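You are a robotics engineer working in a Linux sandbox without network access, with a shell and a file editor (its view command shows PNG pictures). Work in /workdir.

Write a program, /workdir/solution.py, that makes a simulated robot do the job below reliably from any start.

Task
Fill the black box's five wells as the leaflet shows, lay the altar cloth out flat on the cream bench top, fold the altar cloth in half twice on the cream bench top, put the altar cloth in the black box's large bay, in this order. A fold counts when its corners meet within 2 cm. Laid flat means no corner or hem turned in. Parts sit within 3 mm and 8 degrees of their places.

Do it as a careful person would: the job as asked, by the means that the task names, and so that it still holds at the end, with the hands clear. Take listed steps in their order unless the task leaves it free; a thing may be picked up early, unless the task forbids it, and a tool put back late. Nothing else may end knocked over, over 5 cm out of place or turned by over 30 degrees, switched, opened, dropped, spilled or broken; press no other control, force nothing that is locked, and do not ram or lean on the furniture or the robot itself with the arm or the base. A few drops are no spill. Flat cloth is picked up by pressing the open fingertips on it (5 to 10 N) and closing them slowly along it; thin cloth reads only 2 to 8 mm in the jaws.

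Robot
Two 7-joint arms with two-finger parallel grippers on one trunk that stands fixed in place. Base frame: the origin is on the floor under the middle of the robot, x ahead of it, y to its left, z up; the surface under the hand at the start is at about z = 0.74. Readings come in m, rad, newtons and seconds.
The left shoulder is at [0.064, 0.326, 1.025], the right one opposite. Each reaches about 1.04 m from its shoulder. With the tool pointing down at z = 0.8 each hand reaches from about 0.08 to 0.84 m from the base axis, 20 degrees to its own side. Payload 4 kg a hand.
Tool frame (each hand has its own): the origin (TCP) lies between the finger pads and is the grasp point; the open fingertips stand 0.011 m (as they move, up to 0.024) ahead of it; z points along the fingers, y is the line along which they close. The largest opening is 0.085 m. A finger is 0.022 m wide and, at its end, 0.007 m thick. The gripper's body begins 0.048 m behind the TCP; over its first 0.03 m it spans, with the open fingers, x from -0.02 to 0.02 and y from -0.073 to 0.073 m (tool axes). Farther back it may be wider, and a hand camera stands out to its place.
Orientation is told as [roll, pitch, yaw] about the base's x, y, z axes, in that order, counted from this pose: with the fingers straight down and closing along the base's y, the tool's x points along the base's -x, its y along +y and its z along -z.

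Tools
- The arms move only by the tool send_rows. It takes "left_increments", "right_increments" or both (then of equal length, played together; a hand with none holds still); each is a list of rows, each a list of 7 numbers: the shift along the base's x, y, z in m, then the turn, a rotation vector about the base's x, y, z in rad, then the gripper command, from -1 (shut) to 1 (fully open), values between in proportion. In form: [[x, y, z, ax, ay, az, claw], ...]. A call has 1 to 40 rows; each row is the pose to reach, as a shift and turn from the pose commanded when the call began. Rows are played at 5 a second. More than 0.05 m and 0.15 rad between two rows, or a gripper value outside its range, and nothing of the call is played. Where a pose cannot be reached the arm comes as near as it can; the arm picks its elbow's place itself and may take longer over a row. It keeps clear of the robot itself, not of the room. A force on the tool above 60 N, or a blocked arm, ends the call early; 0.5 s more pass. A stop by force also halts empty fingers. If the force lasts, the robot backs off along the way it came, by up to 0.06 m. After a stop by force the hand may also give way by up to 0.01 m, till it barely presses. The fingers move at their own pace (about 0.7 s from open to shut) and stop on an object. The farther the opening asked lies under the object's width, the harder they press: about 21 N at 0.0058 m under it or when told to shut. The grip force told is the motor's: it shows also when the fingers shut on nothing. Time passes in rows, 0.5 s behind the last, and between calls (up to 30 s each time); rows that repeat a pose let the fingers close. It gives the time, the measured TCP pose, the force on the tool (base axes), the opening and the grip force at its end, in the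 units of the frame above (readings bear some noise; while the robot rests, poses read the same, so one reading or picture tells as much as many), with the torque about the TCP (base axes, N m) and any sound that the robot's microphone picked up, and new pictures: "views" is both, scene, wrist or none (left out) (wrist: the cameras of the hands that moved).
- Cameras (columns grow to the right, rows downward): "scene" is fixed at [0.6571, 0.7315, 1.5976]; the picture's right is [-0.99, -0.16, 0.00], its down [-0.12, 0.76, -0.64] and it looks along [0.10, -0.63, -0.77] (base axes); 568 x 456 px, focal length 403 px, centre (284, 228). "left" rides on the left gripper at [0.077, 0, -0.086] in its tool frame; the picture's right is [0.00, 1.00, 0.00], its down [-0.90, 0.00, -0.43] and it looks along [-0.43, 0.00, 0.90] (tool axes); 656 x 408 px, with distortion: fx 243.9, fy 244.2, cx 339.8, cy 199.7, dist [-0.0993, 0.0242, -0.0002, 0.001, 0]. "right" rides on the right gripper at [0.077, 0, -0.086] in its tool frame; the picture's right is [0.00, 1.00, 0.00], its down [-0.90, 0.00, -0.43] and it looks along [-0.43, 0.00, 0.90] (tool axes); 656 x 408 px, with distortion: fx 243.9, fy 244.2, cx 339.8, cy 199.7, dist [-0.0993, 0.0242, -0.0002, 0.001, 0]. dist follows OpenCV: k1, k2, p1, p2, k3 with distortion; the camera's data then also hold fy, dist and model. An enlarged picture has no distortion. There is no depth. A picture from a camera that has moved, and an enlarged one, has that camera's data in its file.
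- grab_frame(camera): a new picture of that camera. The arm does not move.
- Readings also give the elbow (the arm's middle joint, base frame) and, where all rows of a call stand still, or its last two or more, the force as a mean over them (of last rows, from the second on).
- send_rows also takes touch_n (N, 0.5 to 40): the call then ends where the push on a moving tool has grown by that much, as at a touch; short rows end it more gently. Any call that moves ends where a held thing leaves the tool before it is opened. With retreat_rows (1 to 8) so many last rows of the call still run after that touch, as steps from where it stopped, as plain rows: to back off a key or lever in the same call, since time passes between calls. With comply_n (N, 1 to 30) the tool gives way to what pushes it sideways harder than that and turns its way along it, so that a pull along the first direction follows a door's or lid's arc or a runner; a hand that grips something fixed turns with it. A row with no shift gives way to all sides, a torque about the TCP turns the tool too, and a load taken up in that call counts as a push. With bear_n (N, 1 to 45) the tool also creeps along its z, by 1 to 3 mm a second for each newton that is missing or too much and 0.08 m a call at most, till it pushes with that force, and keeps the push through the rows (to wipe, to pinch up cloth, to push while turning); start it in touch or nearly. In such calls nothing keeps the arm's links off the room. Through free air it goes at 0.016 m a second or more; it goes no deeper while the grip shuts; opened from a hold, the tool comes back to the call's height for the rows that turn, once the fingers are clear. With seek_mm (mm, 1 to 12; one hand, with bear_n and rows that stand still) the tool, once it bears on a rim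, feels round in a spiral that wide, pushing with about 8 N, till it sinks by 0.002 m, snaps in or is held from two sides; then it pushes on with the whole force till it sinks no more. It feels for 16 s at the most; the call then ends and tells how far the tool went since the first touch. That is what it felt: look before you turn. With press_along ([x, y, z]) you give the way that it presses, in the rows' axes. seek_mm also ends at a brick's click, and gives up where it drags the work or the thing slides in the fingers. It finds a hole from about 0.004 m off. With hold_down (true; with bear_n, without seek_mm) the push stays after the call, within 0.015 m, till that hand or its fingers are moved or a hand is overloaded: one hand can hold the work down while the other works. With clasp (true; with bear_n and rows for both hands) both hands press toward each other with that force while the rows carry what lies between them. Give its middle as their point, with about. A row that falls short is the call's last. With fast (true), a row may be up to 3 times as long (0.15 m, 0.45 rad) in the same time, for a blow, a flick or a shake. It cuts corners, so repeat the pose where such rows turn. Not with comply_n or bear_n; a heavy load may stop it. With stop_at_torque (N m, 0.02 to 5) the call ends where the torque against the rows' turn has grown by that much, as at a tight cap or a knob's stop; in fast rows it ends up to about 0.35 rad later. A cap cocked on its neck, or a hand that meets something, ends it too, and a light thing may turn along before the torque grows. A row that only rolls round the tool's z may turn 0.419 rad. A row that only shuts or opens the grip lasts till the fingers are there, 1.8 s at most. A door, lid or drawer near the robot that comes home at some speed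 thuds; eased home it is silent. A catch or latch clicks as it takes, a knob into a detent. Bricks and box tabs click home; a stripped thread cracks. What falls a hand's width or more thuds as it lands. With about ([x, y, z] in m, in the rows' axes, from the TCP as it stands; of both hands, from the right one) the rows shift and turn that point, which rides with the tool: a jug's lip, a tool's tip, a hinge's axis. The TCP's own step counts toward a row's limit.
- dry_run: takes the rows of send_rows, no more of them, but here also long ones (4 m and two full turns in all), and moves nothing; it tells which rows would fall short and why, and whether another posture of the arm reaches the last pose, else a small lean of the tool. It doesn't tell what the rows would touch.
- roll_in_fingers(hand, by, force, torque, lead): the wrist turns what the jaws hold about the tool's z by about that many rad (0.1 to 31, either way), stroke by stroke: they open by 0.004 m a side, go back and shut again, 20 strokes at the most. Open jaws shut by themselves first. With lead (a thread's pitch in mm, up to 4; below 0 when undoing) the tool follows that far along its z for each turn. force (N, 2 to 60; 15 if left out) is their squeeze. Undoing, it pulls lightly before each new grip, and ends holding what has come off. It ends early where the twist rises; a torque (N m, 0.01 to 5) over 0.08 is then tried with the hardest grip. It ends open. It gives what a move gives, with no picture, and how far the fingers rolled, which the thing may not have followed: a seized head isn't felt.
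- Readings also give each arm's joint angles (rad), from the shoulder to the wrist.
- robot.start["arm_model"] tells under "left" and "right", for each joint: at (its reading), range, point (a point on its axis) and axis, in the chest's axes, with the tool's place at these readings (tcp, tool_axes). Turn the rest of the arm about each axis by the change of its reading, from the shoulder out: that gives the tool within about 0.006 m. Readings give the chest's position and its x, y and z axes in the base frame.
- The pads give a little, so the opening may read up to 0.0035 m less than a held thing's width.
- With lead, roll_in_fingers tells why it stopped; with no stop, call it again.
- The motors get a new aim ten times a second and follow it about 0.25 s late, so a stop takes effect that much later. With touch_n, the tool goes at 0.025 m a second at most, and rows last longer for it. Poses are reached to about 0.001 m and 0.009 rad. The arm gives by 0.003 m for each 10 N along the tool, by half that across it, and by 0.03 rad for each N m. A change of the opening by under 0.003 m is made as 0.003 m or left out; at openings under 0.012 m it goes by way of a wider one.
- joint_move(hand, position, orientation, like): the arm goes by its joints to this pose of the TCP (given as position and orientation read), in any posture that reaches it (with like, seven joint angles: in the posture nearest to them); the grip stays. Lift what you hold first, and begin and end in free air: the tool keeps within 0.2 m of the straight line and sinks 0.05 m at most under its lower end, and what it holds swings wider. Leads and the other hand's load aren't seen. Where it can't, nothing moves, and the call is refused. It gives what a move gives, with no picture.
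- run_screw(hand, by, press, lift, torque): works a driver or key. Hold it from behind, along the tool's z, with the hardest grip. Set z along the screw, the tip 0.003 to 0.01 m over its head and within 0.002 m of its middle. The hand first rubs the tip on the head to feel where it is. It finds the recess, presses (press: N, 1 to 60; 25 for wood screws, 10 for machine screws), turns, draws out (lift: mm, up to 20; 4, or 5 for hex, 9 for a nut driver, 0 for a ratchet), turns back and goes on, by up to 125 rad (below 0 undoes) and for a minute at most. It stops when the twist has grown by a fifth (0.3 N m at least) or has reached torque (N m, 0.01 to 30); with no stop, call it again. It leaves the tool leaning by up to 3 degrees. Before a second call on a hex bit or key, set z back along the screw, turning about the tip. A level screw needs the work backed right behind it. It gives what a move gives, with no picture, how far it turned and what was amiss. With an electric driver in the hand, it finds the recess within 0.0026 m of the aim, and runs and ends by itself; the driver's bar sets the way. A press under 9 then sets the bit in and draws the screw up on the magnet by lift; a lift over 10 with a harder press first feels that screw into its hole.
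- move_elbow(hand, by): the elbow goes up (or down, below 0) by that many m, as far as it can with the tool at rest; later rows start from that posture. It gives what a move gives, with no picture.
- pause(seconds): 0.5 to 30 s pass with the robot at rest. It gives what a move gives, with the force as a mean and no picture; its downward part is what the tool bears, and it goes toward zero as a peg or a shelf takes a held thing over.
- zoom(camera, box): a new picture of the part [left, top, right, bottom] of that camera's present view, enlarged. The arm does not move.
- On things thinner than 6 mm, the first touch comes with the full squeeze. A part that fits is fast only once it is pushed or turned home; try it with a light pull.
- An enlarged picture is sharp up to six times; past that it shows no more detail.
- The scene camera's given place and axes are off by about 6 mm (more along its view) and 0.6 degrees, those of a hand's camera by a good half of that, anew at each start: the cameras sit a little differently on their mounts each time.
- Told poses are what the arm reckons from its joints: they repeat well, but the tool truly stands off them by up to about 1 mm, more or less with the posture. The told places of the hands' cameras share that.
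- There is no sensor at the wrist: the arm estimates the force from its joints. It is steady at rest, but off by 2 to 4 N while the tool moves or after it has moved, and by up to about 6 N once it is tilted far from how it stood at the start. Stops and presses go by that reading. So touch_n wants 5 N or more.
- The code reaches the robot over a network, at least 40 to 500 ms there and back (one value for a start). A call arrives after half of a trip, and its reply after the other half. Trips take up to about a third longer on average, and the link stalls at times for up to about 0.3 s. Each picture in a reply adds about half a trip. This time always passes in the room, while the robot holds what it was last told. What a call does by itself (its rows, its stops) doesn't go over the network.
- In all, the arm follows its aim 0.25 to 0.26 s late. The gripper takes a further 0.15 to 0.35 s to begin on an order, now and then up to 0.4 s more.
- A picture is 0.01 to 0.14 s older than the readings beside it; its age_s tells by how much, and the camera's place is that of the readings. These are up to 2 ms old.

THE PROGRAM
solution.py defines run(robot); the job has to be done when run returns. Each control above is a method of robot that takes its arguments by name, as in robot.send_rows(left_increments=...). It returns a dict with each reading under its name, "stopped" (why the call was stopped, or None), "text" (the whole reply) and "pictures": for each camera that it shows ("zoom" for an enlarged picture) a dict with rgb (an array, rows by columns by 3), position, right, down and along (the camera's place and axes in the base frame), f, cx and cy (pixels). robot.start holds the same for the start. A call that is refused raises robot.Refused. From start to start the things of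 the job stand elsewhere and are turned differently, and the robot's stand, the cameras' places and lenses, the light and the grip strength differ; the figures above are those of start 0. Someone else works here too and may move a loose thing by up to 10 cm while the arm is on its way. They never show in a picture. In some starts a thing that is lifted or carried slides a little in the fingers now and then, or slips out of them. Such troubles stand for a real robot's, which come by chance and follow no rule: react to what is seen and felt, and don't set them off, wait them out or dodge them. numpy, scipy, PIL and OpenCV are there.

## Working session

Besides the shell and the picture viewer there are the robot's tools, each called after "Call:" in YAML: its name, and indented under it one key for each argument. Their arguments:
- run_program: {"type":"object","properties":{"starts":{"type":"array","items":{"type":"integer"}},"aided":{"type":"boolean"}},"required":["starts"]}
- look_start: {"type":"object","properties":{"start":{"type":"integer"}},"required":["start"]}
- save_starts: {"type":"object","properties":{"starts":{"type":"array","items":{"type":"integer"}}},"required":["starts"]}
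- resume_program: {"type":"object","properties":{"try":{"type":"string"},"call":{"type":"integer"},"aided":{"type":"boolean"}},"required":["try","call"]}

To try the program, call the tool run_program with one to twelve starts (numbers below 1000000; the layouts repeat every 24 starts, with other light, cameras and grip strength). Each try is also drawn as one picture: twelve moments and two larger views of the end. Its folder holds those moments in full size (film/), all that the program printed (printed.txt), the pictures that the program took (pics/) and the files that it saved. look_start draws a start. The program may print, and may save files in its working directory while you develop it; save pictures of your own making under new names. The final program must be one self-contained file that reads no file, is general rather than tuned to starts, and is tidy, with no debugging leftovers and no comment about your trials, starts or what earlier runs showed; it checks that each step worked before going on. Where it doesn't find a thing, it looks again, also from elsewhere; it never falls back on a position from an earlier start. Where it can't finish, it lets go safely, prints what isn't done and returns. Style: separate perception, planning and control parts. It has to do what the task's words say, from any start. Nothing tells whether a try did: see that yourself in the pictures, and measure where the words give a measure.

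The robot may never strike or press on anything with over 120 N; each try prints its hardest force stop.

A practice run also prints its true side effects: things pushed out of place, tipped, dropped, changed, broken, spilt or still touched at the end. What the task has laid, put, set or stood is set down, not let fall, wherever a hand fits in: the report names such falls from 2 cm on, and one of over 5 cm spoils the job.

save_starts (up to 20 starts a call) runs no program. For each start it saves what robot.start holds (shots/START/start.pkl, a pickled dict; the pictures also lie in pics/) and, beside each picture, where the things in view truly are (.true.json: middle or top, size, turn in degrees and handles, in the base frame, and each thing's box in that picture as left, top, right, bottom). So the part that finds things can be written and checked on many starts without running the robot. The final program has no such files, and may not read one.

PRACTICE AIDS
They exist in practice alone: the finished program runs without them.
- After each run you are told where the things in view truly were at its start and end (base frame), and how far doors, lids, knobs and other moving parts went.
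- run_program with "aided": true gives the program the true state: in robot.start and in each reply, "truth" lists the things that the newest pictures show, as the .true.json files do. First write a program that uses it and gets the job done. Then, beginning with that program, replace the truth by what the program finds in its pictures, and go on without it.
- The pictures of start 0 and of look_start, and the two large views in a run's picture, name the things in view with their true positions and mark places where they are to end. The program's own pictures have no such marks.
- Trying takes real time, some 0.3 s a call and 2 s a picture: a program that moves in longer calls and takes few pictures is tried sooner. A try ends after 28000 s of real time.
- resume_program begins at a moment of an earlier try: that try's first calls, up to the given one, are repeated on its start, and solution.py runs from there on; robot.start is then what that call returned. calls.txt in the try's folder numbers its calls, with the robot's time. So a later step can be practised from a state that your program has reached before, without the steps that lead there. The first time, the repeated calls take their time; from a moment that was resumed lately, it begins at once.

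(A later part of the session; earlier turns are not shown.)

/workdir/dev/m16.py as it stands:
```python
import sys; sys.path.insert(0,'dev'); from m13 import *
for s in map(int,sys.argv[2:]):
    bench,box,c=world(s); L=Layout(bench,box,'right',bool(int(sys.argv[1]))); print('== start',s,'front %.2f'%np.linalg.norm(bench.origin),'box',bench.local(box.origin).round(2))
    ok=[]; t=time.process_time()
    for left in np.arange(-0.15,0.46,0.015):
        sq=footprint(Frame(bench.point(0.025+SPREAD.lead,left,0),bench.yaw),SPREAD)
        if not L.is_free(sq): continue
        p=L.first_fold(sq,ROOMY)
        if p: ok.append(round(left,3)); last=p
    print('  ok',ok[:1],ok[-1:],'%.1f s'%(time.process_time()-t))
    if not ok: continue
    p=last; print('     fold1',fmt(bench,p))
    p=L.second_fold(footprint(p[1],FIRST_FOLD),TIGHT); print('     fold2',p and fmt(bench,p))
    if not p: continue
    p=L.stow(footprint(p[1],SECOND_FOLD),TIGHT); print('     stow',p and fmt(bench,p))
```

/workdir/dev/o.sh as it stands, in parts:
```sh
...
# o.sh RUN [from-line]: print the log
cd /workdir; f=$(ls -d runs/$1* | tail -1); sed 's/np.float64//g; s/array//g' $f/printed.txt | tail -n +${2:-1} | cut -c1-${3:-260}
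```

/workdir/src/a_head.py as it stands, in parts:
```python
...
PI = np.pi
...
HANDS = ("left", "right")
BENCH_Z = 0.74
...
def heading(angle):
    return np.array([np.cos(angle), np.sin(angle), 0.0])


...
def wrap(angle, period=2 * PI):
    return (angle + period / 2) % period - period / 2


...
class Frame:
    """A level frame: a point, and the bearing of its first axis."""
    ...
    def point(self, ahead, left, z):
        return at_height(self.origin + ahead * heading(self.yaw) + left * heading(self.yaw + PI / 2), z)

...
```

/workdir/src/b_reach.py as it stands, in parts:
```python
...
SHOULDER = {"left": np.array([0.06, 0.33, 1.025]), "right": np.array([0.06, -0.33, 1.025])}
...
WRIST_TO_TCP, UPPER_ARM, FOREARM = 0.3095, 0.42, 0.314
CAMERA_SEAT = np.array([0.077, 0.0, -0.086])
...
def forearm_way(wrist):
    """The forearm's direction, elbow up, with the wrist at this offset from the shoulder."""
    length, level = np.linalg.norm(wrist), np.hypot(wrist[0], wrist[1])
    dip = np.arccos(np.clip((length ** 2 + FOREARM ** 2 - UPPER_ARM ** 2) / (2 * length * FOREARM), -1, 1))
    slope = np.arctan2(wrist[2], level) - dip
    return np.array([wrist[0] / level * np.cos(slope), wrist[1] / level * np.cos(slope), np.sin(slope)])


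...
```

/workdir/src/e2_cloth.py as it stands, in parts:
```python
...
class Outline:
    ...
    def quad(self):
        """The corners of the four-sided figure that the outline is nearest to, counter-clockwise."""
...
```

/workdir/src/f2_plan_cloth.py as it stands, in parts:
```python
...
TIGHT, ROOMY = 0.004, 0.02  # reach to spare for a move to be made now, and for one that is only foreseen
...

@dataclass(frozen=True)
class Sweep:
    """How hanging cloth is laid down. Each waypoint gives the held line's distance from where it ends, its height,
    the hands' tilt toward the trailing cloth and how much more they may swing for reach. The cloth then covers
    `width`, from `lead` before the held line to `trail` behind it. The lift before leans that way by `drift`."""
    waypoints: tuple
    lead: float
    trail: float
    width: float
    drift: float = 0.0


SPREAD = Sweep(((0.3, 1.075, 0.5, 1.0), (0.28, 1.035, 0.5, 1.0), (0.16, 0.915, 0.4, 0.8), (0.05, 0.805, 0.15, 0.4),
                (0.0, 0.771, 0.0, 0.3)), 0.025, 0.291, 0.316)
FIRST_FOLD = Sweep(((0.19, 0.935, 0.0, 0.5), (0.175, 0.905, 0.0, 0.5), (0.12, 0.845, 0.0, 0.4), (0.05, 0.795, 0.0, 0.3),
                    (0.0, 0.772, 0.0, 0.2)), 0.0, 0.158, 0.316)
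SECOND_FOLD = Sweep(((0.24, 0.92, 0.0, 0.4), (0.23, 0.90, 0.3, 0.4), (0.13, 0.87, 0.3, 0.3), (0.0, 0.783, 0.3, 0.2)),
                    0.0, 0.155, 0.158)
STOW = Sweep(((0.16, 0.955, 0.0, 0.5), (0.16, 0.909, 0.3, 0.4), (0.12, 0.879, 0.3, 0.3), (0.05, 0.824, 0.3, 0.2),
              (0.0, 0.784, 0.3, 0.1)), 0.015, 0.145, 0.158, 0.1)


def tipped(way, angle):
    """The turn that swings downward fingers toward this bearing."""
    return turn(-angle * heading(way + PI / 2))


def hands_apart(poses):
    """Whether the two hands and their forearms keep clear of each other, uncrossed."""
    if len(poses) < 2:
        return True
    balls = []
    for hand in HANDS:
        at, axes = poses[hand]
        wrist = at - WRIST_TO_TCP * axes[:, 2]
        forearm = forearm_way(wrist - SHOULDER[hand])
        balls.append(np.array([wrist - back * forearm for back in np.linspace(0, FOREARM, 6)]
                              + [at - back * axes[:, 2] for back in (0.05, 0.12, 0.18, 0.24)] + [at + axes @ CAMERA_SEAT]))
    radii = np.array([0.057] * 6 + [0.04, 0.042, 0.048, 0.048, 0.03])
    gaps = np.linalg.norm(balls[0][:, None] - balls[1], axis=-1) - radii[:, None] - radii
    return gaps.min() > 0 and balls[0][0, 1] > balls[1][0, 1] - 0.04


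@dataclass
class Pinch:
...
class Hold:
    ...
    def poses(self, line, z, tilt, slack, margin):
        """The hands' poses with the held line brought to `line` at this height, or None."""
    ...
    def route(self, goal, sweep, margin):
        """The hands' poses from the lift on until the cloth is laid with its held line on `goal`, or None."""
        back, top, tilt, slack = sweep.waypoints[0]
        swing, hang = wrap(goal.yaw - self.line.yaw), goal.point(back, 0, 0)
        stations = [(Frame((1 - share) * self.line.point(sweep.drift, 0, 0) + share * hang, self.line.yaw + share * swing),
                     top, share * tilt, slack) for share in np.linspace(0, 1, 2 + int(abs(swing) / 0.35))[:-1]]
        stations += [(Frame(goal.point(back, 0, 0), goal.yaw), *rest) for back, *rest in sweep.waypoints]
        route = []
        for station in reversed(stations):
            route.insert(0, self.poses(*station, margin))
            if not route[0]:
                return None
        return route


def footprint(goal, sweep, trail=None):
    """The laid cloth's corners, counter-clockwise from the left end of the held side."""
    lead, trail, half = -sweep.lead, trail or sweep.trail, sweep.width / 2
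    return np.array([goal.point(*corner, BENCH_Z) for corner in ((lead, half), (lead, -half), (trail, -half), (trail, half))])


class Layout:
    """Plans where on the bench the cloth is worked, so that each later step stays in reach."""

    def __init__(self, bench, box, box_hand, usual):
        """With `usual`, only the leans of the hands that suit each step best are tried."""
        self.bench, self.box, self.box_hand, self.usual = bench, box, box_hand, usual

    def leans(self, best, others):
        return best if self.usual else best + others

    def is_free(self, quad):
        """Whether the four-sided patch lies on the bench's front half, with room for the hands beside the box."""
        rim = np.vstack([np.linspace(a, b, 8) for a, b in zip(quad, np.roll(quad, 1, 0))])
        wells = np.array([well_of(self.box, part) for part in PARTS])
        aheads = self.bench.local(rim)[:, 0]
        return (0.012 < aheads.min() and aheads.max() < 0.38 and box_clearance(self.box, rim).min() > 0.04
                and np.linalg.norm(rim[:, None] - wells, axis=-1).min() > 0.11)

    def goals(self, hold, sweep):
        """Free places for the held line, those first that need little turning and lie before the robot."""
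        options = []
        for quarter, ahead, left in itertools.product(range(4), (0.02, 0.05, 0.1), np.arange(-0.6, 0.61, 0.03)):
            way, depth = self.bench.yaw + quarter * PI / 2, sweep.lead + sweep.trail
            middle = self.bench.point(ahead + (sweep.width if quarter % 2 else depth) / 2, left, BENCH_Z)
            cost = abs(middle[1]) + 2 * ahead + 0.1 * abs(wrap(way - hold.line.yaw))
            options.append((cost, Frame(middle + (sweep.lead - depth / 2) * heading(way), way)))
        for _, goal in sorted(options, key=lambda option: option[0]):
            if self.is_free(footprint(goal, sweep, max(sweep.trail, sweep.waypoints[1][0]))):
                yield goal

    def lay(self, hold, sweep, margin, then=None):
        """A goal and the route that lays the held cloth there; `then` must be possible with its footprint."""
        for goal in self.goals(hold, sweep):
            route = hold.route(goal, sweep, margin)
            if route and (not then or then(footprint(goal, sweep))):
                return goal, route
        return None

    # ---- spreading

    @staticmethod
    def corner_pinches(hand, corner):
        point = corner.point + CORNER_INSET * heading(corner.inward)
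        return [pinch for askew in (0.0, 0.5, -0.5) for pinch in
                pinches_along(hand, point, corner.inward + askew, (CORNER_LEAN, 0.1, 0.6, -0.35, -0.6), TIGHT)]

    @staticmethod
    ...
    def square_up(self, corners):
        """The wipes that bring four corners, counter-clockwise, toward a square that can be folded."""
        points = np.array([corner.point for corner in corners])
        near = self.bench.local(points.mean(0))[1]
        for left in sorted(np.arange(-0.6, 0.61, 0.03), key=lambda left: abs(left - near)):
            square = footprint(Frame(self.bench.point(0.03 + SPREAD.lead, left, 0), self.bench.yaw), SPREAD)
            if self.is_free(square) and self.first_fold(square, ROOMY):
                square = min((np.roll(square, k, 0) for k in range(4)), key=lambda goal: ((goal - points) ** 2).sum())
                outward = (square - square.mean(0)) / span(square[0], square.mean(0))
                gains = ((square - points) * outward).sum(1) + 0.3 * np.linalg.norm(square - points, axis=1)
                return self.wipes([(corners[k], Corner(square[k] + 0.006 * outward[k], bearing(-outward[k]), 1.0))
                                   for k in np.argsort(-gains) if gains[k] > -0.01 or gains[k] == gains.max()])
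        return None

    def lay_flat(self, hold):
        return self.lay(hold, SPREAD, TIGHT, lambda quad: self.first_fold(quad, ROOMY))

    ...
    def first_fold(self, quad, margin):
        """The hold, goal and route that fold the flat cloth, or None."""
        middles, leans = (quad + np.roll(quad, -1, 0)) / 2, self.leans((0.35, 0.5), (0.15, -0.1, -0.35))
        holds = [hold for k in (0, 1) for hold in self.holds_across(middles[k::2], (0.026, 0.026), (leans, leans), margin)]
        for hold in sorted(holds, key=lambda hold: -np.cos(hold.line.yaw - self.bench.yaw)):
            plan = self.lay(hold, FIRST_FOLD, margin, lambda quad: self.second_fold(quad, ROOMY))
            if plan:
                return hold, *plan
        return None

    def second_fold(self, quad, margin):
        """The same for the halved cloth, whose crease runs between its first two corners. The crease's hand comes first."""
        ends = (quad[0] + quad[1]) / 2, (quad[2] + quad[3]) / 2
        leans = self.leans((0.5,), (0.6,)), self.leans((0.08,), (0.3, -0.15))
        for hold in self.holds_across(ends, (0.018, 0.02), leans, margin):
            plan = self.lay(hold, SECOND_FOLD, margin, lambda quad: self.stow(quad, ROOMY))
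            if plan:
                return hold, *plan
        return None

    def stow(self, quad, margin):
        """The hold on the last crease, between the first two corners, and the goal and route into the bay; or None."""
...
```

```bash
cd /workdir; python3 - <<'E'
p='src/f2_plan_cloth.py'; s=open(p).read()
a=s.index('@dataclass(frozen=True)\nclass Sweep'); b=s.index('def tipped')
s=s[:a]+'''@dataclass(frozen=True)
class Sweep:
    """How held cloth is lifted and laid down again. `lift` gives the held line's shift toward the trailing side and
    its height before it travels. Each waypoint gives its distance from where it ends, its height, the hands' tilt
    toward the trailing cloth and how much more they may swing for reach. The cloth then covers `width`, from `lead`
    before the held line to `trail` behind it."""
    lift: tuple
    waypoints: tuple
    lead: float
    trail: float
    width: float


SPREAD = Sweep((0.0, 0.95), ((0.3, 1.075, 0.5, 1.0), (0.28, 1.035, 0.5, 1.0), (0.16, 0.915, 0.4, 0.8),
                             (0.05, 0.805, 0.15, 0.4), (0.0, 0.771, 0.0, 0.3)), 0.025, 0.291, 0.316)
FIRST_FOLD = Sweep((0.0, 0.9), ((0.19, 0.935, 0.0, 0.5), (0.175, 0.905, 0.0, 0.5), (0.12, 0.845, 0.0, 0.4),
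                                (0.05, 0.795, 0.0, 0.3), (0.0, 0.772, 0.0, 0.2)), 0.0, 0.158, 0.316)
SECOND_FOLD = Sweep((0.0, 0.85), ((0.24, 0.92, 0.0, 0.4), (0.23, 0.90, 0.3, 0.4), (0.13, 0.87, 0.3, 0.3),
                                  (0.0, 0.783, 0.3, 0.2)), 0.0, 0.155, 0.158)
STOW = Sweep((0.1, 0.955), ((0.16, 0.955, 0.0, 0.5), (0.16, 0.909, 0.3, 0.4), (0.12, 0.879, 0.3, 0.3),
                            (0.05, 0.824, 0.3, 0.2), (0.0, 0.784, 0.3, 0.1)), 0.015, 0.145, 0.158)


'''+s[b:]
a=s.index('def hands_apart'); b=s.index('@dataclass\nclass Pinch')
s=s[:a]+'''def hands_apart(poses):
    """Whether the two arms with their hands and cameras keep clear of each other, uncrossed."""
    if len(poses) < 2:
        return True
    balls = []
    for hand in HANDS:
        at, axes = poses[hand]
        wrist = at - WRIST_TO_TCP * axes[:, 2]
        elbow = wrist - FOREARM * forearm_way(wrist - SHOULDER[hand])
        balls.append(np.vstack([np.linspace(wrist, elbow, 6), np.linspace(elbow, SHOULDER[hand], 7)[1:3],
                                at - np.outer((0.05, 0.12, 0.18, 0.24), axes[:, 2]), at + axes @ CAMERA_SEAT]))
    radii = np.array([0.053] * 8 + [0.04, 0.042, 0.048, 0.048, 0.03])
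    gaps = np.linalg.norm(balls[0][:, None] - balls[1], axis=-1) - radii[:, None] - radii
    return gaps.min() > 0 and balls[0][0, 1] > balls[1][0, 1] - 0.04


'''+s[b:]
a=s.index('        swing, hang = wrap(goal.yaw - self.line.yaw)'); b=s.index('        stations += [')
s=s[:a]+'''        swing, lifted = wrap(goal.yaw - self.line.yaw), self.line.point(sweep.lift[0], 0, 0)
        stations = [(Frame((1 - share) * lifted + share * goal.point(back, 0, 0), self.line.yaw + share * swing),
                     top if share else sweep.lift[1], share * tilt, slack)
                    for share in np.linspace(0, 1, 3 + int(abs(swing) / 0.45))[:-1]]
'''+s[b:]
s=s.replace('''box_hand, usual

''','''box_hand, usual
        self.places, self.foreseen = {}, {}

''',1) if False else s
s=s.replace('''        self.bench, self.box, self.box_hand, self.usual = bench, box, box_hand, usual
''','''        self.bench, self.box, self.box_hand, self.usual = bench, box, box_hand, usual
        self.places, self.foreseen = {}, {}
''')
a=s.index('    def goals(self'); b=s.index('    # ---- spreading')
s=s[:a]+'''    def goals(self, sweep):
        """Free places for the held line, those first that lie near the robot with the cloth trailing away from it."""
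        if sweep not in self.places:
            options, depth = [], sweep.lead + sweep.trail
            for quarter, ahead, left in itertools.product(range(4), (0.015, 0.05, 0.1), np.arange(-0.6, 0.61, 0.03)):
                way = self.bench.yaw + quarter * PI / 2
                middle = self.bench.point(ahead + (sweep.width if quarter % 2 else depth) / 2, left, BENCH_Z)
                goal = Frame(middle + (sweep.lead - depth / 2) * heading(way), way)
                if self.is_free(footprint(goal, sweep, max(sweep.trail, sweep.waypoints[1][0]))):
                    options.append((abs(middle[1]) + 2 * ahead + 0.2 * abs(wrap(way)), goal))
            self.places[sweep] = [goal for _, goal in sorted(options, key=lambda option: option[0])]
        return self.places[sweep]

    def allows(self, step, quad):
        """Whether a later step could be planned, with reach to spare, for cloth that lies on this patch."""
        key = step, quad.round(3).tobytes()
        if key not in self.foreseen:
            self.foreseen[key] = bool(step(self, quad, ROOMY))
        return self.foreseen[key]

    def lay(self, hold, sweep, margin, then):
        """A goal and the route that lays the held cloth there, such that the step `then` can follow; or None."""
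        if hold.poses(hold.line, sweep.lift[1], 0.0, sweep.waypoints[0][3], margin):
            for goal in self.goals(sweep):
                route = hold.route(goal, sweep, margin)
                if route and self.allows(then, footprint(goal, sweep)):
                    return goal, route
        return None

'''+s[b:]
s=s.replace('self.lay(hold, SPREAD, TIGHT, lambda quad: self.first_fold(quad, ROOMY))','self.lay(hold, SPREAD, TIGHT, Layout.first_fold)')
s=s.replace('lambda quad: self.second_fold(quad, ROOMY)','Layout.second_fold').replace('lambda quad: self.stow(quad, ROOMY)','Layout.stow')
s=s.replace('self.is_free(square) and self.first_fold(square, ROOMY)','self.is_free(square) and self.allows(Layout.first_fold, square)')
s=s.replace("leans = self.leans((0.5,), (0.6,)), self.leans((0.08,), (0.3, -0.15))","leans = (0.5, 0.6), self.leans((0.08, -0.05), (0.3, -0.2))")
s=s.replace('return (0.012 < aheads.min()','return (0.01 < aheads.min()')
open(p,'w').write(s)
E
timeout 500 python3 dev/m16.py 1 3 14 22 1 9 6 0 8 2>&1 | sed 's/np.float64//g'
```

```text
== start 3 front 0.54 box [ 0.23 -0.35]
  ok [(-0.03)] [(0.165)] 0.6 s
     fold1 {'r': ([0.18, 0.03], 90, (0.5)), 'l': ([0.18, 0.3], -90, (0.35))} turn 0 goal [0.02, -0.03] way 0
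     fold2 {'l': ([0.03, -0.03], 0, (0.5)), 'r': ([0.15, -0.03], 0, (0.05))} turn -90 goal [0.02, 0.0] way 0
     stow {'r': ([0.05, 0.0], 90, (0.0))} turn -3 goal [0.17, -0.35] way -3
== start 14 front 0.54 box [ 0.23 -0.2 ]
  ok [(0.12)] [(0.165)] 0.5 s
     fold1 {'r': ([0.18, 0.03], 90, (0.5)), 'l': ([0.18, 0.3], -90, (0.35))} turn 0 goal [0.02, 0.15] way 0
     fold2 {'r': ([0.03, 0.15], 0, (0.5)), 'l': ([0.15, 0.15], 0, (-0.08))} turn 90 goal [0.02, 0.06] way 0
     stow {'r': ([0.05, 0.06], 90, (0.0))} turn -8 goal [0.17, -0.19] way -8
== start 22 front 0.54 box [ 0.21 -0.22]
  ok [(0.09)] [(0.165)] 0.5 s
     fold1 {'r': ([0.18, 0.03], 90, (0.5)), 'l': ([0.18, 0.3], -90, (0.35))} turn 0 goal [0.02, 0.09] way 0
     fold2 {'r': ([0.03, 0.09], 0, (0.5)), 'l': ([0.15, 0.09], 0, (-0.08))} turn 90 goal [0.02, 0.03] way 0
     stow {'r': ([0.05, 0.03], 90, (0.0))} turn -2 goal [0.14, -0.22] way -2
== start 1 front 0.54 box [ 0.24 -0.26]
  ok [(0.06)] [(0.165)] 0.6 s
     fold1 {'r': ([0.18, 0.03], 90, (0.5)), 'l': ([0.18, 0.3], -90, (0.35))} turn 0 goal [0.02, 0.06] way 0
     fold2 {'r': ([0.03, 0.06], 0, (0.5)), 'l': ([0.15, 0.06], 0, (0.05))} turn 90 goal [0.02, 0.0] way 0
     stow {'r': ([0.05, 0.0], 90, (0.0))} turn -3 goal [0.17, -0.26] way -3
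== start 9 front 0.49 box [ 0.21 -0.34]
  ok [(-0.03)] [(0.285)] 0.5 s
     fold1 {'r': ([0.18, 0.15], 90, (0.5)), 'l': ([0.18, 0.42], -90, (0.35))} turn 0 goal [0.02, 0.0] way 0
     fold2 {'l': ([0.03, 0.0], 0, (0.5)), 'r': ([0.15, 0.0], 0, (-0.08))} turn -90 goal [0.02, 0.0] way 0
     stow {'r': ([0.05, 0.0], 90, (0.0))} turn 1 goal [0.15, -0.34] way 1
== start 6 front 0.49 box [ 0.22 -0.26]
  ok [(0.06)] [(0.285)] 0.5 s
     fold1 {'r': ([0.18, 0.15], 90, (0.5)), 'l': ([0.18, 0.42], -90, (0.35))} turn 0 goal [0.02, 0.06] way 0
     fold2 {'l': ([0.03, 0.06], 0, (0.5)), 'r': ([0.15, 0.06], 0, (0.05))} turn -90 goal [0.02, 0.0] way 0
     stow {'r': ([0.05, 0.0], 90, (0.0))} turn 2 goal [0.16, -0.26] way 2
== start 0 front 0.49 box [ 0.27 -0.3 ]
  ok [(0.03)] [(0.285)] 0.5 s
     fold1 {'r': ([0.18, 0.15], 90, (0.5)), 'l': ([0.18, 0.42], -90, (0.35))} turn 0 goal [0.02, 0.0] way 0
     fold2 {'l': ([0.03, 0.0], 0, (0.5)), 'r': ([0.15, 0.0], 0, (-0.08))} turn -90 goal [0.02, 0.0] way 0
     stow {'r': ([0.05, 0.0], 90, (0.0))} turn 10 goal [0.21, -0.31] way 10
== start 8 front 0.49 box [ 0.25 -0.3 ]
  ok [(0.03)] [(0.285)] 0.5 s
     fold1 {'r': ([0.18, 0.15], 90, (0.5)), 'l': ([0.18, 0.42], -90, (0.35))} turn 0 goal [0.02, 0.06] way 0
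     fold2 {'l': ([0.03, 0.06], 0, (0.5)), 'r': ([0.15, 0.06], 0, (0.05))} turn -90 goal [0.02, 0.0] way 0
     stow {'r': ([0.05, 0.0], 90, (0.0))} turn -20 goal [0.19, -0.28] way -20
```

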